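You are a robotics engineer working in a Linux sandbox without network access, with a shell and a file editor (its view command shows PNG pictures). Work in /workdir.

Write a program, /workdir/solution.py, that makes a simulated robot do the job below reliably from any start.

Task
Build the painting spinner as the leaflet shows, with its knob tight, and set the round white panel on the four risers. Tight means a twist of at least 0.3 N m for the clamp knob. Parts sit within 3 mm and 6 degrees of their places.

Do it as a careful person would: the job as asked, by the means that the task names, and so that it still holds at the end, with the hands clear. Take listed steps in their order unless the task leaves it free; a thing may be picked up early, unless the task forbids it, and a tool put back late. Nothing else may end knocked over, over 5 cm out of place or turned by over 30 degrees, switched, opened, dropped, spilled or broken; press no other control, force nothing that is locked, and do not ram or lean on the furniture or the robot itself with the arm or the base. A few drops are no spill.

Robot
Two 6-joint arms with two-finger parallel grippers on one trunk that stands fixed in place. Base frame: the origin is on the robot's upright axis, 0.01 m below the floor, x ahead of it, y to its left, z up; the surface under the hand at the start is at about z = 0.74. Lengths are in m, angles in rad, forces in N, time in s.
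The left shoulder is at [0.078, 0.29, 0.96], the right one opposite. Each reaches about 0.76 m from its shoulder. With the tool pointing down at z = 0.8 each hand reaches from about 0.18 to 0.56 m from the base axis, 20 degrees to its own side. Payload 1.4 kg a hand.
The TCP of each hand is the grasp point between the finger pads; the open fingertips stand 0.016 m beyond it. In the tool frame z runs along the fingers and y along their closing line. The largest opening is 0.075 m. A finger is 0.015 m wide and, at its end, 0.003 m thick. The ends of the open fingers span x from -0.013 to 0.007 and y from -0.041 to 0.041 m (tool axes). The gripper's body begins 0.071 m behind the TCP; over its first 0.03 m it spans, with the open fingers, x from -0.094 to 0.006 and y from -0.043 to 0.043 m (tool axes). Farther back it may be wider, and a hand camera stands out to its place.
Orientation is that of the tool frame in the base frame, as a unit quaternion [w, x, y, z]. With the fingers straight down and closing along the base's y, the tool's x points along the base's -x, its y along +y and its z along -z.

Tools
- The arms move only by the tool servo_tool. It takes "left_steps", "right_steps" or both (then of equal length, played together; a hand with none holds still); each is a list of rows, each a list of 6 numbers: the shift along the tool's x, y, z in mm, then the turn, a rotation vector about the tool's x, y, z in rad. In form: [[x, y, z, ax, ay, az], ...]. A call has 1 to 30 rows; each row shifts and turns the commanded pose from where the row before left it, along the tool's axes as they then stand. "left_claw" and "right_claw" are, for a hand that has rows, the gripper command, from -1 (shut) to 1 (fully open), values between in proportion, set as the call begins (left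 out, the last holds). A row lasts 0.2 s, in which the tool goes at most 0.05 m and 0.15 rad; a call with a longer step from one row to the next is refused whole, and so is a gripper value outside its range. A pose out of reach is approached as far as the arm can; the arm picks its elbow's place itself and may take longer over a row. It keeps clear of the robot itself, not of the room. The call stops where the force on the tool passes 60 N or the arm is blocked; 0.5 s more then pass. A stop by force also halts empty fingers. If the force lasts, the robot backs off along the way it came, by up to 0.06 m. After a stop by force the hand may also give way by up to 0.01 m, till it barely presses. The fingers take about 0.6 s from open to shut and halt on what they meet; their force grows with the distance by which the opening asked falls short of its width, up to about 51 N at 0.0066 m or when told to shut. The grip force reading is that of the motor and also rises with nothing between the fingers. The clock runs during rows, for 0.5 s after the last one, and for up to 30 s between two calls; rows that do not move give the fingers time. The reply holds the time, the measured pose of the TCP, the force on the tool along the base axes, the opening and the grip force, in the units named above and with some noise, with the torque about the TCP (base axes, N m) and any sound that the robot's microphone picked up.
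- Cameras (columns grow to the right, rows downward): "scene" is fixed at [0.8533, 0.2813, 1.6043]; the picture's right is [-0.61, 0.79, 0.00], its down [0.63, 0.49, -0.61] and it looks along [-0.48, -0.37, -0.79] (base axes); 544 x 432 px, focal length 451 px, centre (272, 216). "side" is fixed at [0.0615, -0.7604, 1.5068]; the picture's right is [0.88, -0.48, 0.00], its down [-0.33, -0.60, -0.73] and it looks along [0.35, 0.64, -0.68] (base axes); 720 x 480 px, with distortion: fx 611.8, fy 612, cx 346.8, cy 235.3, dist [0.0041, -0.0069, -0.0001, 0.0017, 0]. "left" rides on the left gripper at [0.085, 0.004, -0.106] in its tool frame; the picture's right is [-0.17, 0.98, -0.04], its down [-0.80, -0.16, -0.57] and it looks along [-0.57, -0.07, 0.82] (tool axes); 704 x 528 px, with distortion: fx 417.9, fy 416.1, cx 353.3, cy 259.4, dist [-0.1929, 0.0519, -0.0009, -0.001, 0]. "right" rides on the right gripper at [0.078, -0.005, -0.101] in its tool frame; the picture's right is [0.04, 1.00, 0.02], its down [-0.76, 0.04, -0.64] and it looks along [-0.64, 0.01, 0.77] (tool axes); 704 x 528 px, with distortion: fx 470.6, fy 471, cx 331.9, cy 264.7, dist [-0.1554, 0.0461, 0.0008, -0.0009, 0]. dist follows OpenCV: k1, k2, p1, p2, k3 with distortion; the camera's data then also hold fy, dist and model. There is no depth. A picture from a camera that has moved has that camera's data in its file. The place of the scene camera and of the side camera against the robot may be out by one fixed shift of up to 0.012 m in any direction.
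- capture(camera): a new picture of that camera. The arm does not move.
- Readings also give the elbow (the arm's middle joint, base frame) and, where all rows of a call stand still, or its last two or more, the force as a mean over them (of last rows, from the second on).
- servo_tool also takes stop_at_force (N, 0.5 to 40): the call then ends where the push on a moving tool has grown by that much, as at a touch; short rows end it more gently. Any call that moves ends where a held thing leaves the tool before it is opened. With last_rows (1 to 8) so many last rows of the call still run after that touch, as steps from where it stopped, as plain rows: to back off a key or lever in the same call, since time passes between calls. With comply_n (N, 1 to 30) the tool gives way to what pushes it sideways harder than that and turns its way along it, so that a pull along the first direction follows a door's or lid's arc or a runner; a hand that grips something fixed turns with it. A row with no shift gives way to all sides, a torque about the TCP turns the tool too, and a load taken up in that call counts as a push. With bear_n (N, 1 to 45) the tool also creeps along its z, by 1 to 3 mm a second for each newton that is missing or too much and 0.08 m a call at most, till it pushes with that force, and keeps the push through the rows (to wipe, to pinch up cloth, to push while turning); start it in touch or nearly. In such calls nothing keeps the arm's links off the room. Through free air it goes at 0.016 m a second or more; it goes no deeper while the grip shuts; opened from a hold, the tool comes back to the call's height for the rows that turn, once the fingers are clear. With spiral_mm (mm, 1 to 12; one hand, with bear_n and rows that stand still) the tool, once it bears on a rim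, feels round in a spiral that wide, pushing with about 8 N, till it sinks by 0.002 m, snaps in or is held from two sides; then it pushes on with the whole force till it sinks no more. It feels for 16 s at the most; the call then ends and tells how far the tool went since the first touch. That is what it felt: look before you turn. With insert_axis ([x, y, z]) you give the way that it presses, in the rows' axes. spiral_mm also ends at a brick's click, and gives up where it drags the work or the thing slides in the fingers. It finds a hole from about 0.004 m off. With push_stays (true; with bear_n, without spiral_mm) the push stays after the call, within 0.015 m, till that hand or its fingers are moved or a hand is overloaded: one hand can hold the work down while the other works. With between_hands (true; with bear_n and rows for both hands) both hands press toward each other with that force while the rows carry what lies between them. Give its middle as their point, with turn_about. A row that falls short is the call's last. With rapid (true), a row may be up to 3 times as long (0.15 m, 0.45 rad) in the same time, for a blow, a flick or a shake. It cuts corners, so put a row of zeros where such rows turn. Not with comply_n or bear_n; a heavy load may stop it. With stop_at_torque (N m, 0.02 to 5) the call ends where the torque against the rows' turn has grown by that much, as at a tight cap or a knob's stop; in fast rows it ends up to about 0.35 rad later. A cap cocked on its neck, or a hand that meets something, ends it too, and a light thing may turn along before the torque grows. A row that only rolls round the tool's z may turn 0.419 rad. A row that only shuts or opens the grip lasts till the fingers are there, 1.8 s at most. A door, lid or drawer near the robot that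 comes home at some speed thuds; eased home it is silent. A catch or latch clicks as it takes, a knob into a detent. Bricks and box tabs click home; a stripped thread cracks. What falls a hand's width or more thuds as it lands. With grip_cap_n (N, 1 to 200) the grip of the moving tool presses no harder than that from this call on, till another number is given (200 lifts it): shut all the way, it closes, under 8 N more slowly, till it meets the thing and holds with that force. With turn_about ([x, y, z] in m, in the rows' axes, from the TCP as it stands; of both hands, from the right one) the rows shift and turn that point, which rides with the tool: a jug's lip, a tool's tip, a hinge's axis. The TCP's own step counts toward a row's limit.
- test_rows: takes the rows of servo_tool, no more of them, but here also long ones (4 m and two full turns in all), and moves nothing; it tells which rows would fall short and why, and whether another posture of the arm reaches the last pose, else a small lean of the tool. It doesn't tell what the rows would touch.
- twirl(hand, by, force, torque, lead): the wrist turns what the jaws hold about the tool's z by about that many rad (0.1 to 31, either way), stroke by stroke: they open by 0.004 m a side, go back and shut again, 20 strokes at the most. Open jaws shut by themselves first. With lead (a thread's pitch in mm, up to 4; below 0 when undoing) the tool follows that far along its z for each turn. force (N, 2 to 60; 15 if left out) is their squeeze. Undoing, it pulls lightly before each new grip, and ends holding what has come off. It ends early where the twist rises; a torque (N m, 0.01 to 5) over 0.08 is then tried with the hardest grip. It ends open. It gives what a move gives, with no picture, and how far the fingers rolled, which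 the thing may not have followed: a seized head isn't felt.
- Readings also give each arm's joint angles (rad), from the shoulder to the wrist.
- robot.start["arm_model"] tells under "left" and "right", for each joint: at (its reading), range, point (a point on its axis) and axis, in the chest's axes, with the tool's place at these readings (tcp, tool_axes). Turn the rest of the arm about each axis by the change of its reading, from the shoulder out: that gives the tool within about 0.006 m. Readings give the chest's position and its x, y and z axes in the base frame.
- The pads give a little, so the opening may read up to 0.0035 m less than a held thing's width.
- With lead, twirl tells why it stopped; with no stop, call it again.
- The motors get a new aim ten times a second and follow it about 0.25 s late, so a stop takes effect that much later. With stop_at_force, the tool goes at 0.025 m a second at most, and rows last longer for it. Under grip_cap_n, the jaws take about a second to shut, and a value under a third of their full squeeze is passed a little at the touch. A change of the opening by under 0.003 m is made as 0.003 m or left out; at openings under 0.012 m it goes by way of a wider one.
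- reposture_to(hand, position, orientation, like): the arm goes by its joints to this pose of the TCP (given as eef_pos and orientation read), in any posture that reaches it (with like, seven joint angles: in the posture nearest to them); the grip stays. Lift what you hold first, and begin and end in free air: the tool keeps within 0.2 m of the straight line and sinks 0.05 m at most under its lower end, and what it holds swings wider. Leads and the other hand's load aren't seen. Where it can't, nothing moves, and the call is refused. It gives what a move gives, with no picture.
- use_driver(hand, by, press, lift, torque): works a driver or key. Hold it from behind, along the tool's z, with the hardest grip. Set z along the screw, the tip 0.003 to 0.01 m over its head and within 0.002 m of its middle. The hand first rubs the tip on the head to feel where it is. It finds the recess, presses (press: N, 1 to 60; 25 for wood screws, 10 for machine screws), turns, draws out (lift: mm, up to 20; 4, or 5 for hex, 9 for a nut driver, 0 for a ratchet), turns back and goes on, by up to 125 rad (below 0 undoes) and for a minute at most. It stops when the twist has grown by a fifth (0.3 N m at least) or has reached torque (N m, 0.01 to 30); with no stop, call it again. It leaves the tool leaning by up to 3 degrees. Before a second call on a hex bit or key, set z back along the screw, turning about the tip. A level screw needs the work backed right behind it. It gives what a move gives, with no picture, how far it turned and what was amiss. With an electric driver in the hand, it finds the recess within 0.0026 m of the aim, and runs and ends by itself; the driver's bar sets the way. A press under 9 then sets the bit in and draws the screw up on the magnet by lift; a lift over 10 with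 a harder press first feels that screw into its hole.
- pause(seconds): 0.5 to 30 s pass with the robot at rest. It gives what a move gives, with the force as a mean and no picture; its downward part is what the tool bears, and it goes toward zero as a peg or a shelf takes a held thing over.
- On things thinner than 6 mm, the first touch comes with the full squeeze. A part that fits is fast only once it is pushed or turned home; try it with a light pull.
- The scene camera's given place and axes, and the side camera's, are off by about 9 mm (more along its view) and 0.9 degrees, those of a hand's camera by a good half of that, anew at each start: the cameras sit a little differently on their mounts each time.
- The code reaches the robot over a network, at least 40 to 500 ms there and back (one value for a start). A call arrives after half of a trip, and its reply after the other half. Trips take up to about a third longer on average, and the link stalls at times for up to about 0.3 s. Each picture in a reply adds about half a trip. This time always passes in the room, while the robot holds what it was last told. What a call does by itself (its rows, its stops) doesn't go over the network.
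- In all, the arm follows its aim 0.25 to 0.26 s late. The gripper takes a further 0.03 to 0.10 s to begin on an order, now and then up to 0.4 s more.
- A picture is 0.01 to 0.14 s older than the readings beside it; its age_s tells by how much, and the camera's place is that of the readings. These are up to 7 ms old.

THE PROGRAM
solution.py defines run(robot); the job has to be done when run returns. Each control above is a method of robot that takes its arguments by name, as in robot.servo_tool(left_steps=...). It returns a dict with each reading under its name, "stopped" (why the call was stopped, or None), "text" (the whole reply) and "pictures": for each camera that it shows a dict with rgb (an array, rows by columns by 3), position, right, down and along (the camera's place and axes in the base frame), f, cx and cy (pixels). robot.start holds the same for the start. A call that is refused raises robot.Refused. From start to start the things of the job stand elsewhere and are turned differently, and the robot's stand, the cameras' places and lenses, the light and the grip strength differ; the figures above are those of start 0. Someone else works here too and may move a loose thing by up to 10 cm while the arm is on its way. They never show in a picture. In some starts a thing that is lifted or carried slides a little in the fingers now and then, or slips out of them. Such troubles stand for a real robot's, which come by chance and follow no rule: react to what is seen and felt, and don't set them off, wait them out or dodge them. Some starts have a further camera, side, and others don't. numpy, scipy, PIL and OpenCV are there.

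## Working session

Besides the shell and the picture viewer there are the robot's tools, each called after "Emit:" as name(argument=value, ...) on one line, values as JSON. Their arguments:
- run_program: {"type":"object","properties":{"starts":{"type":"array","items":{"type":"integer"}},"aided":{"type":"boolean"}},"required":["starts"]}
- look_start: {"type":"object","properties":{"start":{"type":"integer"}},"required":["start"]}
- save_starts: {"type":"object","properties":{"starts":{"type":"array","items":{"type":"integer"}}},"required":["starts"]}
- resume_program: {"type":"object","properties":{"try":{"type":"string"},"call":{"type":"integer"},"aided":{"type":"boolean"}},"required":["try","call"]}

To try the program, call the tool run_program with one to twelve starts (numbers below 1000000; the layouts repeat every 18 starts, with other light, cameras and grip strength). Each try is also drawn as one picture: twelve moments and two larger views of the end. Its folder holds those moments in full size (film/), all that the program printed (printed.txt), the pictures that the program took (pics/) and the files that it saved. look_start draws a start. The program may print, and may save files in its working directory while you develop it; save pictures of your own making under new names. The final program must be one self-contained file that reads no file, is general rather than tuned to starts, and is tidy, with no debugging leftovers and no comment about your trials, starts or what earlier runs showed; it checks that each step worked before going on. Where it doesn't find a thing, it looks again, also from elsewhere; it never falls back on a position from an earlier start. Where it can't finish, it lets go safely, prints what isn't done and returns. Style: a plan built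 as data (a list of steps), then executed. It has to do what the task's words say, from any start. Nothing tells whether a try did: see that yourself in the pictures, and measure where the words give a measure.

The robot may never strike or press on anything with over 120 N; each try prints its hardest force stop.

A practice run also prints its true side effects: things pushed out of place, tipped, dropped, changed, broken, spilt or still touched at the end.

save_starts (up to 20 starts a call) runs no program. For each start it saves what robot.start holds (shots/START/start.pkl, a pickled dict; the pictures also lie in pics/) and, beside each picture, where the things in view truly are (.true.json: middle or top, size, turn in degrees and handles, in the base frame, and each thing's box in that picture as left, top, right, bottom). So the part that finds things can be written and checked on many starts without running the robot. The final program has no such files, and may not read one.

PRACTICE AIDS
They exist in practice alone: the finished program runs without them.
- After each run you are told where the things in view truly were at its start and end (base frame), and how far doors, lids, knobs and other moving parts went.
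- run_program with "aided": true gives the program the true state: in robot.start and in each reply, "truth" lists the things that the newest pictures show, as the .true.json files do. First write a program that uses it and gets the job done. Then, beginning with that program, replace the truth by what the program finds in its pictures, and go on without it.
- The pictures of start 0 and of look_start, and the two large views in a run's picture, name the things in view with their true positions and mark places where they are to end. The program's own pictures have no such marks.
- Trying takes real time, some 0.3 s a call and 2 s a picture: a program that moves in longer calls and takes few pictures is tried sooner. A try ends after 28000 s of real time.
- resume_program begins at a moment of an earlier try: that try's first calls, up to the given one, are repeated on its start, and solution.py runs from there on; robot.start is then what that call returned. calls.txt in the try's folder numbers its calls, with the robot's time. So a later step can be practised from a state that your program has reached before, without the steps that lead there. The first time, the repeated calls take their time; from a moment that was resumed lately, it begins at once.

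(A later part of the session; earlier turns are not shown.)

```bash
cd /workdir; cat src/50_arm.py src/60_bench.py
```

```text
# ---------------------------------------------------------------- arms

def eased(count):
    """Shares of a way that starts and ends softly."""
    return (1 - np.cos(np.pi * np.arange(1, count + 1) / count))[:, None] / 2


def pointing(yaw, pitch):
    """The tool's turn with its fingers down, pitched forward and then yawed."""
    yaw, pitch = np.asarray(yaw)[..., None], np.asarray(pitch)[..., None]
    return pose(turn=yaw * Z) @ pose(turn=(np.pi - pitch) * Y)


def rows_between(poses):
    return untwist(inverse(poses[:-1]) @ poses[1:])


class Arm(Kinematics):
    """One arm with its gripper and camera. Its goals are true poses of the tool."""

    def __init__(self, robot, side):
        super().__init__(robot.start, side)
        self.robot, self.side = robot, side
        self.note(robot.start)
        self.aim = self.read
        self.trim = np.zeros(6)  # what the last picture showed beyond the known errors
        self.load = self.grip = None  # the part in the fingers, and the tool's pose in its frame
        self.grip_is_bad = False
        self.lens = fit_fingers(self.picture(), self.opening, self.read)
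        self.body, self.hands = body_shape(50, place(self.lens)).finished(), {}

    @property
    def at(self):
        return nudged(self.truly(self.read), self.trim)

    def reading(self, goal):
        return self.reading_for(nudged(goal, -self.trim))

    def hand(self, opening=None):
        opening = round(self.opening if opening is None else opening)
        if opening not in self.hands:
            self.hands[opening] = hand_shape(opening, place(self.lens))
        return self.hands[opening]

    def bones(self, q):
        """Points along the links, from the elbow to the gripper's body."""
        tool, points, _ = self.chain(q)
        forearm = np.linspace(points[..., 2, :], points[..., 3, :], 6, axis=-2)
        return np.concatenate([forearm, points[..., 4:5, :], carry(tool, self.knuckle)], -2)

    def picture(self):
        return View(self.robot.capture(camera=self.side)["pictures"][self.side])

    def note(self, reply):
        turn = Rotation.from_quat(np.roll(reply[f"{self.side}_orientation"], -1)).as_rotvec()
        self.read = pose(np.array(reply[f"{self.side}_eef_pos"]) * 1000, turn)
        self.opening = reply[f"{self.side}_width"] * 1000
        self.force, self.moment = (np.array(reply[f"{self.side}_{name}"]) for name in ("ft_force", "moment"))
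        self.reply = reply  # dev

    def send(self, aims, **options):
        """Lead the motors through these readings."""
        rows = rows_between(np.concatenate([self.aim[None], aims])).tolist()
        for first in range(0, len(rows), 30):
            reply = self.robot.servo_tool(**{f"{self.side}_steps": rows[first:first + 30]}, **options)
            self.note(reply)
            if reply["stopped"] or any("out of reach" in name for name in reply):
                self.aim = self.read
                trace("HALT", reply["text"])  # dev
                raise Trouble(f"the {self.side} arm stopped short: {reply['stopped'] or 'out of reach'}")
        self.aim = aims[-1]

    def sweep(self, way, pace):
        """Follow a way, given as a function of its share, with at most this many mm a row."""
        rows = rows_between(way(np.vstack([[0], eased(20)])))
        longest = max(norm(rows[:, :3], axis=1).max() / pace, norm(rows[:, 3:], axis=1).max() / .135)
        self.send(way(eased(max(2, int(20 * longest) + 1))))

    def allow_for_lag(self, shares=.7):
        """In free air, take what the arm falls short of its aim as something to make up for."""
        self.aim = nudged(self.aim, shares * gap(self.read, self.aim))

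    def swing(self, goal):
        """Go to these joint angles."""
        start = self.joints(self.aim)
        self.sweep(lambda share: self.forward(start + share * (goal - start)), 42)

    def push(self, goal, pace=6):
        """Go straight toward a pose, where something may be in the way."""
        start, step = self.aim, gap(self.reading(goal), self.aim)
        self.sweep(lambda share: nudged(start, share * step), pace)

    def glide(self, goal, pace=15):
        """Go straight to a pose through free air."""
        self.push(goal, pace)
        if norm(place(goal) - place(self.at)) > 14:
            self.push(self.at)
            raise Trouble(f"the {self.side} hand met something")
        self.allow_for_lag()

    def settle(self, goal, tolerance=.7, upright=.6):
        """Come closely to a pose; a miss in height counts less."""
        for _ in range(6):
            miss = gap(goal, self.at)
            if norm(miss[:3] * [1, 1, upright]) < tolerance and norm(miss[3:]) < (tolerance + .3) * DEG:
                break
            self.glide(goal)
            if norm(self.force) > 25:
                raise Trouble(f"the {self.side} hand met something")

    def circle(self, start, middle, angle, press=0):
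        """Turn from a pose about an upright axis."""
        self.sweep(lambda share: self.reading(self.pressing(about(middle, share * angle * Z) @ start, press)), 20)

    def height_over(self, goal):
        return self.at[2, 3] - goal[2, 3]

    def descend(self, goal, height):
        """Come down to a height over a pose in short steps, so that the joints' friction stays the same."""
        for over in height + np.array([10, 6, 3, 0]):
            self.glide(raised(goal, over))
        for _ in range(2):
            if norm(gap(goal, self.at)[:2]) > .7:
                self.glide(raised(goal, height))

    def sink(self, goal, height, guided=-np.inf):
        """Lower the tool to a height over a pose, or till it bears on something; tells whether it got there.

        Below the height from which the load is guided, the tool goes faster and gives way sideways.
        """
        aim, unloaded = self.height_over(goal) + self.aim[2, 3] - self.read[2, 3], min(self.force[2], 2)
        aside = np.zeros(3)
        while self.height_over(goal) > height:
            over = self.height_over(goal)
            lag, push = over - aim, self.force[2] - unloaded
            if lag > 8 or lag > 4 and push > 7:
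                return False
            aim -= np.clip(over - height + 1, 2.5, 10 if over < guided - 8 and lag < 3 else 3.5)
            if over < guided:
                aside[:2] += .3 * self.force[:2] * ramp(norm(self.force[:2]), 1.5, 4)
            press = min(over - aim, max(push - 2, 0) * .8) if lag > 1.5 else 0
            self.push(self.pressing(pose(aside) @ raised(goal, aim + press), press))
            trace("  sink", aim, press, gap(self.at, goal)[:3], self.force)  # dev
        return True

    def wiggle(self, middle, radius, angle=0.):
        """Feel round in widening circles, turning to and fro about a point."""
        phases = np.linspace(0, 4 * np.pi, 17)[1:, None]
        shifts = radius * np.sqrt(phases / phases[-1]) * level(phases[:, 0])
        aims = pose(shifts) @ about(middle, angle * np.sin(1.5 * phases) * Z) @ self.aim
        self.send(np.concatenate([aims, self.aim[None]]))

    def open(self, opening):
        """Set the fingers to an opening; 0 grips."""
        claw = float(np.clip(2 * opening / FULL_OPENING - 1, -1, 1))
        if opening == 0 or abs(min(opening, FULL_OPENING) - self.opening) > 2:
            self.send(np.array([self.aim] * 3), **{f"{self.side}_claw": claw})

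    def holds(self, width=None):
        """Whether the shut fingers have something between them, of this width if one is given."""
        return self.opening > .7 and (width is None or -4.5 < self.opening - width < 2)

    @property
    def load_at(self):
        return self.at @ inverse(self.grip)


# ---------------------------------------------------------------- the bench

# First looks: a point on the board, the camera's distance, and the tool's yaw and pitch.
SURVEY = {
    "right": ((-20, 0, 380, 0, 0), (-20, -120, 330, 50, -10), (0, -280, 350, 0, 0), (-20, -60, 300, -50, 10),
              (0, 0, 300, 0, 20), (0, 40, 280, 40, -10), (0, 160, 320, -20, 0), (0, 0, 280, -20, -20)),
    "left": ((-20, 100, 400, 0, 0), (0, 60, 320, -40, 10), (0, 120, 320, 50, 10), (0, 0, 330, 0, 20),
             (-110, 220, 300, 0, -10), (90, 250, 300, 0, -10), (90, 420, 300, -40, -10), (-110, 420, 300, -60, -10),
             (30, 480, 340, -80, -10), (-40, 470, 340, 0, -10)),
}


class Bench:
    """Where everything is, and how to move and look about among it."""

    TRUNK = trunk_shape()
    HAND_WOBBLE = leeway(.5, .15)  # what the arms' error model leaves unexplained
    BOARD_DOUBT = np.array([60, 60, 20, 1e-5, 1e-5, .2, .05])  # of its pose and the kit's scale

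    def __init__(self, robot):
        self.robot = robot
        self.arms = [Arm(robot, side) for side in ("right", "left")]
        self.parts, self.sightings = [], []
        self.surveyed = False
        self.put_board(pose((480, -120, 750)), .96)

    def put_board(self, at, scale):
        """Note the board's pose. The foot may slide, so it is a landmark only in the survey."""
        self.board, self.scale = at, scale
        self.board_shape = self.landmarks = board_shape().finished(scale)
        self.room_shape = room_shape(scale, clutter=0 if self.surveyed else 110)
        if not self.surveyed:
            self.landmarks = board_shape().join(foot_shape(), np.eye(4)).finished(scale)

    def on_board(self, point):
        return carry(self.board, self.scale * np.array([point], float))[0]

    def other(self, arm):
        return self.arms[arm is self.arms[0]]

    def things(self, without=()):
        """Shape and pose of the board and of the parts that lie about."""
        held = [arm.load for arm in self.arms]
        return [(self.board_shape, self.board)] + [
            (part.shape, part.at) for part in self.parts
            if not part.lost and part not in held and part not in without]

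    def in_sight(self, without=()):
        """Shape and pose of all that may hide a thing from a camera, the hands apart."""
        return self.things(without) + [
            (arm.load.shape, arm.load_at) for arm in self.arms if arm.load and arm.load not in without]

    # ---- moving

    def room_for(self, shape, poses, without=()):
        things = self.things(without) + [(self.room_shape, self.board)]
        return np.min([shape.apart(poses, *thing) for thing in things], axis=0)

    def room_at(self, arm, tools, opening=None, without=()):
        """The gap round the hand and the wrist at these tool poses."""
        hand, read = arm.hand(opening), arm.reading(tools)
        wrist = carry(tools @ inverse(read), arm.bones(arm.joints(read))[:, -3:])
        gaps = [shape.distance(carry(inverse(at), wrist)).min(1) - 42
                for shape, at in self.things() + [(self.room_shape, self.board)]]
        return np.min(gaps + [self.room_for(hand, tools, without), hand.apart(read, self.TRUNK, np.eye(4))], axis=0)

    def room_between(self, arm, q, shapes, other_at=None):
        """The gap to the other arm, for these joint angles and what the arm carries there."""
        other = self.other(arm)
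        other_at = other.at if other_at is None else other_at
        own, theirs = arm.bones(q), other.bones(other.joints(other.reading(other_at)))
        gaps = [norm(own[:, :, None] - theirs, axis=3).min((1, 2)) - 105,
                other.hand().distance(carry(inverse(other_at), own)).min(1) - 55]
        for shape, poses in shapes:
            gaps.append(shape.apart(poses, other.hand(), other_at, 50.) - 10)
            gaps.append(shape.distance(carry(inverse(poses), theirs)).min(1) - 55)
            if other.load:
                gaps.append(shape.apart(poses, other.load.shape, other_at @ inverse(other.grip)))
        return np.min(gaps, axis=0)

    def room_along(self, arm, start, goal):
        """The gap round the arm and its load on the way between two postures."""
        q = np.linspace(start, goal, 3 + int(np.abs((goal - start) * [30, 30, 25, 15, 15, 9]).max()))
        tools = nudged(arm.truly(arm.forward(q)), arm.trim)
        shapes = [(arm.hand(), tools)]
        if arm.load:
            shapes.append((arm.load.shape, tools @ inverse(arm.grip)))
        gaps = [self.room_at(arm, tools), self.room_between(arm, q, shapes)]
        return np.min(gaps + [self.room_for(*shape) for shape in shapes[1:]], axis=0)

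    def retreats(self, arm, read):
        """A posture, and postures higher up and nearer the shoulder that lead away from it."""
        inward = -level(heading(place(read) - arm.root))
        shifts = np.array([up * Z + back * inward for up, back in ((50, 0), (60, 50), (120, 30), (150, 110))])
        q, raised = arm.joints(read), arm.joints(pose(shifts) @ read)
        tucked = np.r_[q[0], self.parked(arm)[1:5], q[5]]
        return [q, *raised[arm.slack(raised) > .03], tucked]

    def parked(self, arm):
        yaw = np.sign(arm.root[1]) * 10 * DEG
        return arm.joints(pose(arm.root + 250 * level(yaw) + 70 * Z) @ pointing(yaw, 10 * DEG))

    def route(self, arm, read, margin):
        """The shortest clear chain of postures to a reading, or None."""
        starts, ends = self.retreats(arm, arm.aim), self.retreats(arm, read)
        chains = [np.array([starts[0], a, b, ends[0]]) for a, b in product(starts, ends)]
        known = {}

        def clear(a, b):
            key = (*a, *b)
            if key not in known:
                gaps = self.room_along(arm, a, b)
                rise = 4 * np.arange(len(gaps)) - 2
                needed = np.full(len(gaps), float(margin))
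                if np.array_equal(a, starts[0]):
                    needed = np.minimum(needed, gaps[0] + rise)
                if np.array_equal(b, ends[0]):
                    needed = np.minimum(needed, gaps[-1] + rise[::-1])
                known[key] = (gaps >= needed).all()
            return known[key]

        for chain in sorted(chains, key=lambda c: np.sqrt(norm(np.diff(c, axis=0), axis=1)).sum()):
            chain = chain[np.r_[True, np.diff(chain, axis=0).any(1)]]
            if all(clear(a, b) for a, b in zip(chain, chain[1:])):
                return chain[1:]
        return None

    def travel(self, arm, goal):
        """Bring the tool to a pose, round whatever is in the way."""
        if arm.slack(arm.joints(arm.reading(goal))) < 0:
            raise Trouble(f"the {arm.side} arm doesn't reach there")
        for margin in (22, 12, 5):
            chain = self.route(arm, arm.reading(goal), margin)
            if chain is not None:
                for q in chain:
                    arm.swing(q)
                return arm.allow_for_lag()
        raise Trouble(f"the {arm.side} arm has no clear way")

    def park(self, arm):
        goal = arm.truly(arm.forward(self.parked(arm)))
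        if norm(place(goal) - place(arm.at)) > 20:
            self.travel(arm, goal)

    # ---- looking

    def face(self, arm, point, distance, yaw=0, pitch=0, drawback=lambda tool: 0):
        """Turn a camera to a point, as nearly as wished as there is reach and room; yaw and pitch are in degrees."""
        choices = grid(span(80, 20) * DEG, np.arange(-30, 41, 10) * DEG, distance * np.array([1, 1.2, 1.5, 2]))
        sight = unit(FINGER[2] + 8 * X - place(arm.lens))
        tools = (pose(point) @ pointing(heading(point - arm.root) + choices[:, 0], choices[:, 1])
                 @ pose(-place(arm.lens) - choices[:, 2:] * sight))
        costs = 3 * norm((choices - [yaw * DEG, pitch * DEG, distance]) * [1, 2, 1.5 / distance], axis=1)
        q = arm.joints(arm.reading(tools))
        index, _ = cheapest(np.where(arm.slack(q) > .08, costs, np.inf), lambda i: (
            drawback(tools[i]) if self.room_along(arm, q[i], q[i]).min() >= 22 else np.inf), len(q))
        if not index:
            raise Trouble(f"the {arm.side} arm can't get a view")
        self.travel(arm, tools[index])

    def look_at(self, arm, point, *how):
        self.face(arm, point, *how)
        return self.look(arm)

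    def look(self, arm, at_load=False):
        """Take a picture, and learn from the board in it where the hand truly is."""
        view = arm.picture()
        arm.trim = np.zeros(6)
        view.at = arm.at @ arm.lens
        for each in self.arms:
            view.mask(each.hand(), each.at)
            if each.load and not at_load:
                view.mask(each.load.shape, each.load_at)
        view.arm, view.read = arm, arm.read
        self.register(view)
        return view

    def fit_board(self, view, lever, others):
        """The board's pose in a picture, sought the more widely the less the arm is known and the worse it fits."""
        known = sum(sighting[0] is view.arm for sighting in self.sightings) >= 5
        freedom = lever @ leeway(3, .9) if known else lever @ leeway(12, 4) if self.sightings else leeway(22, [3, 3, 7])
        fits = [fit([view], self.landmarks, self.board, freedom, (*wide, 4, 3, 2, 1.5), others) for wide in ((), (14, 10, 7))]
        if not known or max(found.score for found in fits) < .45:
            guess = spot_board(view, self.board, self.scale, freedom)
            fits.append(fit([view], self.landmarks, guess, freedom, (6, 4, 3, 2, 1.5), others, self.board if known else guess))
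        return max(fits, key=lambda found: found.score - .02 * norm(np.linalg.solve(freedom, gap(found.at, self.board))))

    def register(self, view):
        """Fit the board to a picture, and let that correct the arm's errors."""
        arm, others = view.arm, self.things()[1:]
        tool = view.at @ inverse(arm.lens)
        if arm.load:
            others.append((arm.load.shape, tool @ inverse(arm.grip)))
        lever = np.eye(6)
        lever[:3, 3:] = np.cross(np.eye(3), place(self.board) - place(tool)).T
        found = self.fit_board(view, lever, others)
        trim = np.zeros(6)
        if found.score > .4 and found.count > 30:
            certainty, wobble = found.certainty / 4, lever @ self.HAND_WOBBLE
            weight = np.linalg.solve(np.eye(6) + certainty @ wobble @ wobble.T, certainty)
            seen = untwist(inverse(view.at) @ found.at) / np.r_[[self.scale] * 3, 1, 1, 1]
            self.sightings.append((arm, view.read, seen, np.linalg.cholesky(weight + 1e-6 * np.eye(6))))
            self.calibrate()
            shown = arm.truly(view.read) @ arm.lens @ pose(seen[:3] * self.scale, seen[3:])
            trim = self.HAND_WOBBLE @ wobble.T @ weight @ gap(self.board, shown)
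        arm.trim = trim
        view.at = nudged(arm.truly(view.read), trim) @ arm.lens
        trace_view(self, view, found, gap(view.at @ inverse(arm.lens), tool))  # dev

    def calibrate(self):
        """Find the arms' errors, the board's pose and the kit's scale that explain all sightings."""
        count = len(Arm.ERROR_SIZE)
        sizes = np.r_[Arm.ERROR_SIZE, Arm.ERROR_SIZE, self.BOARD_DOUBT * (1e-4 if self.surveyed else 1)]
        values = np.r_[self.arms[0].errors, self.arms[1].errors, np.zeros(7)] / sizes
        for rounds in range(3):
            trials = (values + np.vstack([0 * values, 1e-3 * np.eye(len(values))]))[:, None] * sizes
            boards, scales, misses = nudged(self.board, trials[..., -7:-1]), self.scale + trials[..., -1:], []
            for index, arm in enumerate(self.arms):
                own = [sighting[1:] for sighting in self.sightings if sighting[0] is arm]
                if own:
                    read, seen, root = map(np.array, zip(*own))
                    shown = (arm.truly(read, trials[..., index * count:(index + 1) * count])
                             @ arm.lens @ pose(seen[:, :3] * scales, seen[:, 3:]))
                    misses.append(np.einsum("tni,nij->tnj", gap(boards, shown), root))
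            misses = np.concatenate(misses, 1)
            if rounds:
                misses /= np.sqrt(1 + dot(misses[0], misses[0]) / 25)[:, None]
            misses = misses.reshape(len(trials), -1)
            slopes = (misses[1:] - misses[0]) / 1e-3
            values = values - np.linalg.solve(slopes @ slopes.T + np.eye(len(values)), slopes @ misses[0] + values)
        self.arms[0].errors, self.arms[1].errors, change = np.split(values * sizes, [count, 2 * count])
        self.put_board(nudged(self.board, change[:6]), self.scale + change[6])

    def find_board(self):
        """Place the board roughly by its blue foot, in the first pictures or in further ones."""
        views = [View(picture) for picture in self.robot.start["pictures"].values()]
        for arm in self.arms:
            self.park(arm)
        for inward in (15, 35, 55, 0):
            spot, merit = spot_foot(views, place(self.board)[2])
            if merit > 1.4:
                return self.put_board(pose(spot), self.scale)
            for arm in self.arms:
                q = self.parked(arm)
                arm.swing(q - np.sign(arm.root[1]) * inward * DEG * np.eye(6)[0])
                views.append(arm.picture())
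                arm.swing(q)
        raise Trouble("the spinner's foot is not to be seen")

    def look_round(self):
        """Pictures of the whole table from many sides."""
        views = []
        for arm in self.arms:
            self.park(self.other(arm))
            for x, y, *how in SURVEY[arm.side]:
                views.append(self.look_at(arm, self.on_board((x, y, 0)), *how))
        return views

    def nearer_arm(self, point):
        return min(self.arms, key=lambda arm: norm(point - arm.root) + 1000 * (arm.load is not None))

    def look_from_sides(self, point, distance, pitch=0):
        """Pictures of a point from three sides."""
        arm = self.nearer_arm(point)
        self.park(self.other(arm))
        arm.open(FULL_OPENING)
        return [self.look_at(arm, point, distance, yaw, pitch) for yaw in (-40, 0, 40)]

    def survey(self):
        """Look over the table, and calibrate the arms by that."""
        self.find_board()
        views = self.look_round()
        for view in views:
            self.sightings = [sighting for sighting in self.sightings if sighting[1] is not view.read]
            view.at = view.arm.truly(view.read) @ view.arm.lens
            self.register(view)
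        for arm in self.arms:
            arm.trim = np.zeros(6)
            if sum(sighting[0] is arm for sighting in self.sightings) < 5:
                raise Trouble(f"the {arm.side} camera doesn't make out the board")
        self.surveyed = True
        self.put_board(self.board, self.scale)
        return views
```

```bash
cd /workdir; cat src/65_finder.py src/45_parts.py; dev/tr 021_start2 744 | tail -60
```

```text
# ---------------------------------------------------------------- finding parts

class Finder(Bench):
    """Finds parts: likely spots by their colour, then their poses by their edges."""

    CELL = 3  # of the map of the table
    MAP = np.arange(-215, 270, CELL), np.arange(-560, 680, CELL)

    def tints(self, view):
        """A picture's colours against the board's, and how much edge there is at each pixel."""
        pixels = view.project(carry(self.board, self.scale * grid(span(140, 20), span(400, 20), [0])))
        seen = view.shows(pixels)
        logs = np.log(view.image + 10)
        grey = np.median(sample(logs, pixels[seen]) if seen.sum() > 20 else logs.reshape(-1, 3), axis=0)
        edges = norm(cv2.morphologyEx(logs, cv2.MORPH_GRADIENT, np.ones((3, 3))), axis=2)
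        return blur(np.dstack([logs - grey, ramp(edges, .1, .4)]), 1.5)

    def table_map(self, views, cells):
        """The pictures' tints at the cells of the map, and how well each is seen."""
        total, weights = 0, 1e-6
        for view in views:
            if view.tints is None:
                view.tints = self.tints(view)
            pixels = view.project(cells)
            weight = view.shows(pixels) * (300 / norm(cells - place(view.at), axis=1).clip(250)) ** 3
            total, weights = total + weight[:, None] * sample(view.tints, pixels), weights + weight
        size = len(self.MAP[0]), len(self.MAP[1])
        return (total.T / weights).reshape(4, *size), weights.reshape(size).clip(0, .3) / .3

    def contrast(self, part, colour, seen, yaw):
        """How far a patch of the part's size stands out from all its sides, at each cell."""
        reach = part.shape.corners.max(0) + 2 if part.kind is ARM else norm(part.shape.corners[:, :2], axis=1).max()
        offsets = span(np.max(reach) + 15, self.CELL)
        local = carry(rolls(Z, -yaw), grid(offsets, offsets, [0]))
        beyond = (np.abs(local) - reach)[:, :2].max(1) if part.kind is ARM else norm(local, axis=1) - reach
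        side = np.round(heading(local / reach) / (90 * DEG)) % 4
        kernels = [beyond < 0] + [(beyond > 3) & (beyond < 13) & (side == i) for i in range(4)]
        both = np.dstack([colour * seen, seen]).astype(np.float32)
        sums = np.array([cv2.filter2D(both, -1, (k / k.sum()).reshape(len(offsets), -1)) for k in kernels])
        means = sums[..., 0] / (sums[..., 1] + .01)
        return (means[0] - .7 * means[1:].max(0) - .3 * means[1:].mean(0)) * sums[0, ..., 1] ** 2

    def holes(self, part, colour, seen, yaw):
        """How well an arm's row of holes shows, at each cell."""
        offsets = span(part.shape.size, self.CELL)
        local = np.abs(carry(rolls(Z, -yaw), grid(offsets, offsets, [0]))) / self.scale
        apart = norm(local[:, None] - np.outer((0, *ARM_HOLES), X), axis=2).min(1)
        holes, wood = apart < 6, (apart > 10) & (local[:, 1] < 5)
        kernel = (holes / holes.sum() - wood / wood.sum()).reshape(len(offsets), -1)
        return cv2.filter2D(np.float32(colour * seen), -1, kernel)

    def likely_spots(self, part, views, sign, count):
        """Place, yaw in degrees and merit of the spots that show most of a sign of the part."""
        spots = []
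        for floor in self.floors(part):
            top = floor - 2 + {HUB: HUB_PLATE, FOOT: 10, RISER: 24}.get(part.kind, part.height)
            cells = carry(self.board, grid(*self.MAP, [top - self.board[2, 3]]))
            tints, seen = self.table_map(views, cells)
            for shape, at in self.things([part])[1:] + [(self.room_shape, self.board)]:
                near = np.flatnonzero(norm(cells - place(at), axis=1) < shape.size + 6)
                seen.flat[near[shape.distance(carry(inverse(at), cells[near] + 6 * Z)) < 6]] = 0
            for yaw in range(0, 180, 3) if part.kind is ARM else (0,):
                merit = sign(part, part.kind.colour(*tints), seen, yaw)
                peaks = np.flatnonzero((merit == cv2.dilate(merit, np.ones((15, 15)))) & (merit > .02))
                spots += [(cells[i], yaw + heading(self.board[:3, 0]) / DEG, merit.flat[i]) for i in peaks]
        chosen = []
        for spot in sorted(spots, key=lambda spot: -spot[2]):
            if len(chosen) < count and all(norm((spot[0] - other[0])[:2]) > 25 for other in chosen):
                chosen.append(spot)
        return chosen

    def floors(self, part):
        """The heights at which a part may lie."""
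        return self.board[2, 3] + self.scale * np.array([PANEL_STAND, 0] if part.kind is PANEL else [0, BOARD_LOW[2]])

    def views_of(self, part, point, views, count=5):
        """The pictures that show most of what lies at a point."""
        ring = point + level(np.arange(12) * np.pi / 6) * part.shape.size * np.tile([.4, .9], 6)[:, None]
        worth = np.array([view.shows(view.project(ring)).mean() ** 2 / norm(place(view.at) - point) for view in views])
        return [views[i] for i in np.argsort(-worth)[:count] if worth[i] > .3 * worth.max()]

    def locate(self, part, views, point, yaw):
        """The part's best pose near a point: flat on the board or the table, or else leaning."""
        views, others = self.views_of(part, point, views), self.things([part])
        flat, leaning = part.attitudes(yaw)
        shifts = grid(span(22, 2), span(22, 2), [0])
        fits = []
        on_foot = any(other.kind is FOOT and not other.lost and norm(point - place(other.at)) < FOOT_RADIUS for other in self.parts)
        for height in [self.board[2, 3] + 13] if on_foot else self.floors(part):
            for poses, freedom, favour in ((flat, leeway([5, 5, .15], [.1, .1, 5]), 1.15), (leaning, leeway([5, 5, .5], 5), 1)):
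                guesses = scan(views, part.shape, part.resting(pose(point) @ poses, height), shifts, others[:1])
                for guess in guesses[:3]:
                    found = fit(views, part.shape, guess, freedom, (4, 3, 2, 1.5), others)
                    if self.board_shape.distance(carry(inverse(self.board) @ found.at, part.shape.skin)).min() > -4:
                        fits.append(((found.score * favour - .2) * np.sqrt(found.count), found))
        return max(fits, key=lambda pair: pair[0], default=(0, None))[1]

    def spot(self, part, views):
        """The best fit of a part anywhere in some pictures, or None."""
        best, most = None, 0
        for sign in (self.holes, self.contrast) if part.kind is ARM else (self.contrast,):
            for point, yaw, merit in () if best else self.likely_spots(part, views, sign, 5):
                if merit / 2 + .45 > most:
                    found = self.locate(part, views, point, yaw)
                    trace("  spot", part.kind.name, point.round(), float(merit), found and (round(found.score, 2), found.count, int(found.witnesses)))  # dev
                    if found and found.evidence > .22 and found.evidence + merit / 2 > most:
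                        best, most = found, found.evidence + merit / 2
        return best

    def seek(self, part, views):
        """Find a part in some pictures, with a closer look at what too few of them show; tells whether it was found."""
        for _ in range(4):
            found = self.spot(part, views)
            if not found:
                break
            if found.witnesses >= 3:
                part.at, part.lost = found.at, False
                trace_fit("found", self.views_of(part, place(found.at), views)[:1], part, found)  # dev
                return True
            with suppress(Trouble):
                views = views + self.look_from_sides(place(found.at), 230 + part.shape.size)
        return False

    def confirm(self, part, views, guess, reach=6):
        """See whether a part lies about where it is expected, and note exactly where; tells whether it does."""
        views, others = self.views_of(part, place(guess), views), self.in_sight([part])
        if not views:
            return False
        starts = [scan(views, part.shape, [guess], grid(span(far, 1), span(far, 1), [0]), others)[0] for far in (reach, 35)]
        slant = .1 if abs(guess[2, 2]) > .995 else .5
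        found, rival = (fit(views, part.shape, start, leeway([3, 3, .1], [slant, slant, 3]), (4, 3, 2, 1.5), others)
                        for start in starts)
        trace_fit("confirm", views[:1], part, found, gap(found.at, guess)[:3], rival.score)  # dev
        if found.score - 1 / np.sqrt(found.count + 1) < .18 or rival.evidence > found.evidence + .1:
            return False
        part.at, part.lost = found.at, False
        return True

    def search(self, part):
        """Look for a part round where it was last, and then everywhere."""
        part.lost = True
        if part.at is not None:
            point = np.r_[place(part.at)[:2], self.floors(part)[0]]
            if self.seek(part, self.look_from_sides(point, 260 + part.shape.size)):
                return
        if not self.seek(part, self.look_round()):
            raise Trouble(f"the {part.kind.name} is not to be seen")

    def take_stock(self):
        """Find the board and all parts of the kit; those that come in holders are sought there first."""
        views = self.survey()
        homes = [(FOOT, 0 * Z), *((RISER, hole) for hole in RACK_HOLES), (WASHER, WASHER_PEG)]
        self.parts = [Part(kind, self.scale) for kind, _ in homes]
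        for part, (_, home) in zip(self.parts, homes):
            self.confirm(part, views, self.board @ pose(self.scale * home + part.height / 2 * Z))
        self.parts += [Part(kind, self.scale) for kind in (PANEL, KNOB, SHIELD, BEARING, ARM, ARM, HUB, COLLAR)]
        for part in sorted(self.parts, key=lambda part: part.kind is WASHER):
            if part.lost:
                self.seek(part, views)


# ---------------------------------------------------------------- parts

FLIP = pose(turn=np.pi * X)


@dataclass(eq=False)
class Kind:
    """What a part is like, at the kit's full size."""
    name: str
    shape: object  # makes its Shape
    colour: object  # how like it a spot is, from its red, green and blue against the board, and its edges
    tips: tuple = ()  # heights of the fingertips over its underside when it is held
    sides: int = 24  # in how many turns about its axis it looks the same
    reversible: bool = False  # whether both faces are alike


FOOT = Kind("foot", foot_shape, lambda r, g, b, edges: b - r)
COLLAR = Kind("spacer collar", lambda: ring_shape(14, 16, 7), lambda r, g, b, edges: -r, (3.5,), reversible=True)
BEARING = Kind("ball bearing", lambda: ring_shape(19, 12, 7, 9.7, 15.8),
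               lambda r, g, b, edges: r - g - np.abs(g - b) / 2 + edges, (2.5,), reversible=True)
SHIELD = Kind("drip shield", lambda: ring_shape(28, 10, 6.5), lambda r, g, b, edges: 2 * g - b - r, (2,), reversible=True)
HUB = Kind("hub", hub_shape, lambda r, g, b, edges: 2 * edges - np.abs(r - b) / 2, (28,), sides=4)
ARM = Kind("spinner arm", arm_shape, lambda r, g, b, edges: edges, (2.5,), sides=2)
WASHER = Kind("washer", lambda: ring_shape(15, 3, 4.5), HUB.colour, (-2.5, -.5), reversible=True)
KNOB = Kind("clamp knob", knob_shape, lambda r, g, b, edges: g - np.maximum(r, b), (2.5,))
RISER = Kind("riser", riser_shape, lambda r, g, b, edges: r - g, (18,))
PANEL = Kind("panel", lambda: ring_shape(100, 12), lambda r, g, b, edges: b, reversible=True)


def rolls(axis, degrees):
    """Poses that turn about an axis."""
    return pose(turn=np.multiply.outer(np.array(degrees) * DEG, axis))


class Part:
    """One part of the kit. Its frame is in its middle, z along its axis."""

    def __init__(self, kind, scale):
        self.kind, self.scale = kind, scale
        shape = kind.shape()
        self.height = np.vstack(shape.solids)[:, 2].max() * scale
        self.shape = shape.finished(scale, self.height / scale / 2)
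        self.at = None  # where it was seen last
        self.lost = True  # whether it has to be looked for
        self.fitted = False  # whether it sits in its place on the spinner

    def width(self, grip):
        """The width between the fingers, which lie along one of the part's axes or on its round side."""
        sizes = np.ptp(self.shape.corners, axis=0)
        return sizes[np.abs(grip[:3, 1]).argmax()]

    def resting(self, at, height):
        """These poses, raised or lowered till the part stands at a height."""
        return raised(at, height - carry(at, self.shape.corners)[..., 2].min(-1))

    def lies_flat(self):
        return tilt(self.at) < 5 * DEG or tilt(self.at) > 175 * DEG and (self.kind.reversible or self.kind is ARM)

    def grips(self):
        """Poses of the tool in this part's frame, those in a row alike but for a turn; and what speaks against each row."""
        faces = (0, 90, 180, 270) if self.kind is ARM else (0,) if self.kind in (HUB, RISER) else (0, 180)
        offsets = (-70, -48, 48, 70) if self.kind is ARM else (0,)
        face, pitch, offset, tips = grid(faces, span(88, 8), offsets, self.kind.tips).T
        tools = pose(offset[:, None] * X) @ pointing(0 * pitch, pitch * DEG) @ pose(-PAD)
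        tools = raised(tools, tips * self.scale - carry(tools, FINGER[1:3])[..., 2].min(1))
        tools = inverse(self.resting(rolls(X, face), 0)) @ tools
        turns = rolls(Z, np.arange(self.kind.sides) * 360 / self.kind.sides)
        return turns @ tools[:, None], (pitch / 40) ** 2 + np.abs(offset) / 100 + tips - tips[0]

    def turns(self, at):
        """The poses in which this part looks as in the given one."""
        poses = at @ rolls(Z, np.arange(self.kind.sides) * 360 / self.kind.sides)
        return np.concatenate([poses, poses @ FLIP]) if self.kind.reversible else poses

    def attitudes(self, yaw):
        """The ways in which it may lie: flat, and leaning or on its side. A long part lies at about this yaw."""
        if self.kind is ARM:
            turned = rolls(Z, yaw + span(4, 1))[:, None]
            flat, other = turned @ rolls(X, (0, 90, 180, 270)), turned[::2, None] @ rolls(Y, (-5, 5))[:, None] @ rolls(X, (0, 180))
        elif self.kind is HUB:
            flat, other = rolls(Z, range(0, 90, 6)), rolls(Z, range(0, 360, 8))[:, None] @ rolls(X, (76, 90, 140))
        else:
            leans = (12,) if self.kind in (FOOT, PANEL) else (25, 45, 90) if self.kind.reversible else (45, 90, 135)
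            flat = rolls(X, (0, 180) if self.kind is KNOB else (0,))
            other = rolls(Z, range(0, 360, 15))[:, None] @ rolls(X, leans)
        return flat.reshape(-1, 4, 4), other.reshape(-1, 4, 4)
751 foot .55 481 [0. .07 .25]
751 rotor .53 2685 [-.88 -.45 1.41 -.08 .09 .01] hu(526 -138 844 y-160 t0)
751 tie right .57 1353 [.18 -1.12 .63 -.29 -.01 -.1]
751 tie right .58 1235 [-.03 .13 .63 -.05 .09 .02]
751 tie right .57 1245 [-.29 .17 .6 -.11 -.02 -.01]
757 fit#23 confirm panel sc .66 n548 [527.8 -452.6 817.1] tilt .4 [4.89 -2.53 0.] [.66]
757 take panel .52 1.50 ro(520 -451 813 y-126 t0)
760 fit#24 confirm panel sc .45 n104 [524.6 -451. 817.] tilt .4 [-3.16 1.67 -.03] [.45]
765 panel held 11.20 ro(520 -452 840 y-126 t1) [528.61 -452.73 844.76] 1.67
772 foot .60 367 [-.15 -1.65 .23]
772 rotor .56 1017 [-.3 .27 .46 -.12 -.07 .22] hu(526 -138 844 y-160 t0)
772 tie left .56 870 [.03 .12 .39 -.17 -.17 -.01]
772 tie left .57 774 [-.39 .5 .8 -.14 -.12 .01]
772 fit#25 panel panel sc .62 n351 [537.5 -140.6 920.9] tilt .2 [.23 -1.87 -1.85 .01 -.18 -0.] ['ro(527 -138 919 y-89 t0)' 'hu(526 -138 844 y-160 t0)']
777 hover ro(526 -138 912 y-89 t0) hu(526 -138 844 y-160 t0)
778 sink 12.00 0 [.49 -.86 12.39] [-.1 .3 -.9]
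779 sink 8.50 0 [.79 -.56 9.68] [.7 .3 -2.2]
780 sink 5.00 0 [.73 -.28 6.26] [-.6 .2 -.9]
781 sink 1.50 0 [.31 -.97 1.86] [-.4 -.3 0.]
782 sink -1.36 0 [.23 -.38 -.56] [.3 -.1 .1]
782 down ro(526 -138 897 y-89 t0) hu(526 -138 844 y-160 t0)
784 low ro(526 -138 896 y-89 t0) hu(526 -138 844 y-160 t0)
788 foot .54 287 [-.34 .66 .78]
788 rotor .51 768 [-.41 .22 1.08 -.14 -.07 0.] hu(526 -138 844 y-160 t0)
788 tie right .44 980 [-.45 .29 1.11 -.12 -.12 -.16]
788 tie left .60 777 [.01 -.32 .4 -.18 -.14 .08]
788 fit#26 seated panel sc .63 n285 [535.7 -139.4 898.6] tilt .2 [-.03 .23 -.23 .1 -.2 0.] ['pa(526 -138 896 y-89 t0)']
788 CHECKPOINT lay the panel on the risers wall 1518 cpu 59
```

```bash
cd /workdir; cat dev/ed.py; cat build.py; ls dev; cat dev/harness.py 2>/dev/null | head -120
```

```text
import re
def sub(f,a,b,n=1):
    f='/workdir/'+f; s=open(f).read(); assert s.count(a)>=1 and (n==0 or s.count(a)==n),(f,s.count(a),a[:70]); open(f,'w').write(s.replace(a,b))
def method(f,name,new):
    """replace a def (with its decorators) by new text"""
    f='/workdir/'+f; s=open(f).read()
    m=list(re.finditer(r'^( *)(@\w+\n\1)?def %s\('%name,s,re.M)); assert len(m)==1,(f,name,len(m)); m=m[0]; ind=len(m.group(1))
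    e=re.compile(r'\n+(?= {0,%d}\S)'%ind).search(s,m.end()); end=e.start() if e else len(s.rstrip('\n'))
    new=new.strip('\n')
    open(f,'w').write(s[:m.start()]+new+s[end:] if new else s[:m.start()].rstrip('\n')+s[end:])
"""build.py            -> clean solution.py
   build.py dev [script] [state.pkl] -> with the harness"""
import glob,sys,re,base64,zlib,os
os.chdir('/workdir')
src=''.join(open(f).read() for f in sorted(glob.glob('src/*.py')))
if len(sys.argv)==1:
    src=''.join(l for l in src.splitlines(True) if not l.rstrip().endswith('# dev'))
else:
    src+=open('dev/harness.py').read()+'STATE=None\n'
    for a in sys.argv[2:]:
        if a.endswith('.pkl'): src+='STATE=%r\n_D.calls=%s\n'%(base64.b64encode(zlib.compress(open(a,'rb').read())).decode(),os.path.basename(a)[:-4])
        else: src+=open(a).read()
compile(src,'solution.py','exec'); open('solution.py','w').write(src); print(len(src.splitlines()),'lines',len(src),'chars')
e1.py
e2.pkl
e2.py
e3.py
e4.py
e5.py
e6.py
e7.py
e8.py
ed.py
env.py
fits.py
geo.py
harness.py
kin.py
lib0.py
lib1.py
reach.py
sheet.py
sv.py
t1.py
t2.pkl
t2.py
t3.py
t4.py
t5.py
t6.py
t7.py
t8.py
tr
truths.py
v.py
x1.py
x2.py
x3.py
x4.py
x5.py
x6.py

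# ================================================================ development harness
import pickle as _pk, time as _tm, os as _os, traceback as _tb
np.set_printoptions(precision=2,suppress=True,linewidth=220)
class _D: calls=0; t=0; n=0; truth={}; f=None; last=None; bench=None; w0=_tm.time()
def trace(*a):
    if _D.f is None: _D.f=open('trace.txt','a')
    print('%d t%.0f'%(_D.calls,_D.t),*[('%.2f'%x if isinstance(x,float) else str(x).replace('\n','')) for x in a],file=_D.f,flush=True)
def _show(v,items,z=1):
    im=cv2.resize(v.image.clip(0,255).astype(np.uint8),None,fx=z,fy=z,interpolation=cv2.INTER_CUBIC)
    for it in items:
        for u in v.outline(*it)[1]: cv2.circle(im,tuple(np.round(((u+.5)*z-.5)*16).astype(int).tolist()),11,(0,255,0),-1,cv2.LINE_AA,4)
    return im
def trace_view(b,v,f,g):
    _D.bench=b
    trace('view',v.arm.side[0],'sc %.2f n%d'%(f.score,f.count),'chg %.1f %.2f'%(norm(g[:3]),norm(g[3:])/DEG),'trim %.1f %.2f'%(norm(v.arm.trim[:3]),norm(v.arm.trim[3:])/DEG),'s%.4f'%b.scale)
    if not hasattr(v,'call'): v.call=_D.calls; v.pic=_D.pic
    _os.makedirs('views',exist_ok=True)
    _pk.dump(dict(pic={k:x for k,x in v.pic.items() if k!='rgb'},png=cv2.imencode('.png',v.pic['rgb'])[1],at=v.at,clear=cv2.imencode('.png',v.clear.astype(np.uint8))[1],board=b.board,scale=b.scale,side=v.arm.side,lens=v.arm.lens,read=v.read,grip=v.arm.grip,parts=[(p.kind.name,p.at,p is v.arm.load) for p in b.parts]),open('views/%04d.pkl'%v.call,'wb'))
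def trace_fit(tag,views,part,f,*more):
    _D.n+=1; _os.makedirs('fits',exist_ok=True)
    trace('fit#%d'%_D.n,tag,part.kind.name,'sc %.2f n%d'%(f.score,f.count),place(f.at).round(1),'tilt %.1f'%(tilt(f.at)/DEG),*[np.array(m).T.ravel() for m in more])
    v=views[-1]; p=place(f.at); z=float(np.clip(260/(2*min(part.shape.size*1.5+8,130)*v.focal[0]/norm(place(v.at)-p)),.37,4)); u=v.project(p[None])[0]
    im=cv2.getRectSubPix(_show(v,[(part.shape,f.at)],z),(260,260),tuple((np.clip(u,130/z,np.maximum(130/z,np.array(v.image.shape[1::-1])-130/z))*z).tolist()))[::-1,::-1].copy()
    cv2.putText(im,'%d c%d %s %.2f'%(_D.n,_D.calls,tag,f.score),(3,14),0,.5,(0,255,255),1); cv2.imwrite('fits/%03d.jpg'%_D.n,im[...,::-1])
def true_of(word,at=None):
    ts=[t for t in _D.last.get('truth',[]) if word in t['name']]
    if at is not None: ts=sorted(ts,key=lambda t:norm(np.array(t['centre'])*1e3-place(at))+abs(t['tilt']-tilt(at)/DEG)*(word=='arm'))[:1]
    return ' '.join('%s(%.0f %.0f %.0f y%.0f t%d)'%(word[:2],*np.array(t['centre'])*1e3,t['yaw'],t['tilt']) for t in ts)
class _Pk(_pk.Pickler):
    def persistent_id(s,o):
        if isinstance(o,_Robot): return 'robot'
        if isinstance(o,View): return 'none'
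        if isinstance(o,Kind) or (isinstance(o,type) and globals().get(o.__name__) is o and o is not Rotation): return [k for k,v in globals().items() if v is o][0]
def checkpoint(b,tag=''):
    _os.makedirs('states',exist_ok=True)
    for a in b.arms: a.hands={}
    b.tag=tag
    with open('states/%d.pkl'%_D.calls,'wb') as f: _Pk(f,2).dump(b)
    trace('CHECKPOINT',tag,'wall %.0f cpu %.0f'%(_tm.time()-_D.w0,_tm.process_time()))
def restore(robot,blob):
    import io,base64,zlib
    u=_pk.Unpickler(io.BytesIO(zlib.decompress(base64.b64decode(blob)))); u.persistent_load=lambda k:robot if k=='robot' else None if k=='none' else globals()[k]
    b=u.load()
    for a in b.arms:
        if 'left_eef_pos' in robot.start: old=a.read; a.note(robot.start); trace('restored',gap(old,a.read))
    b.put_board(b.board,b.scale)
    for a in b.arms: a.body=body_shape(50,place(a.lens)).finished()
    for p in b.parts: p.shape=Part(p.kind,b.scale).shape
    return b
class _Robot:
    def __init__(s,r): s.r=r; s.start=r.start; s.Refused=r.Refused; _D.last=r.start
    def __getattr__(s,n):
        def call(**k):
            r=getattr(s.r,n)(**k); _D.calls+=1; _D.t=r.get('time_s',_D.t)
            if 'truth' in r:
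                _D.last=r
                for t in r['truth']: _D.truth[t['name'],tuple(np.round(t['centre'],2))]=t
            if n=='servo_tool':
                with open('servo.pkl','ab') as f: _pk.dump((_D.calls,k,{a:r[a] for a in r if a not in('text','truth','pictures')}),f)
            if n=='capture': _D.pic=r['pictures'][k['camera']]
            odd=[(a,r[a]) for a in r if not a.startswith(('left_','right_','chest','left joints','right joints')) and a not in('text','time_s','truth','pictures') and r[a]]
            if odd: trace('ODD',odd)
            extra=[l for l in r.get('text','').split('\n') if l.split(':')[0] not in r and n!='capture' and l.strip()]
            if extra: trace('TEXT',extra)
            return r
        return call
def resume(robot):
    b=restore(robot,STATE); n=getattr(b,'done',0)
    if getattr(b,'tag','')=='trouble': b.recover()
    for step in PLAN[n:STOP]:
        if not carry_out(b,*step): print('Not done',step[0]); break
        b.done=n=n+1; checkpoint(b,step[0])
    b.finish()
STOP=None
```

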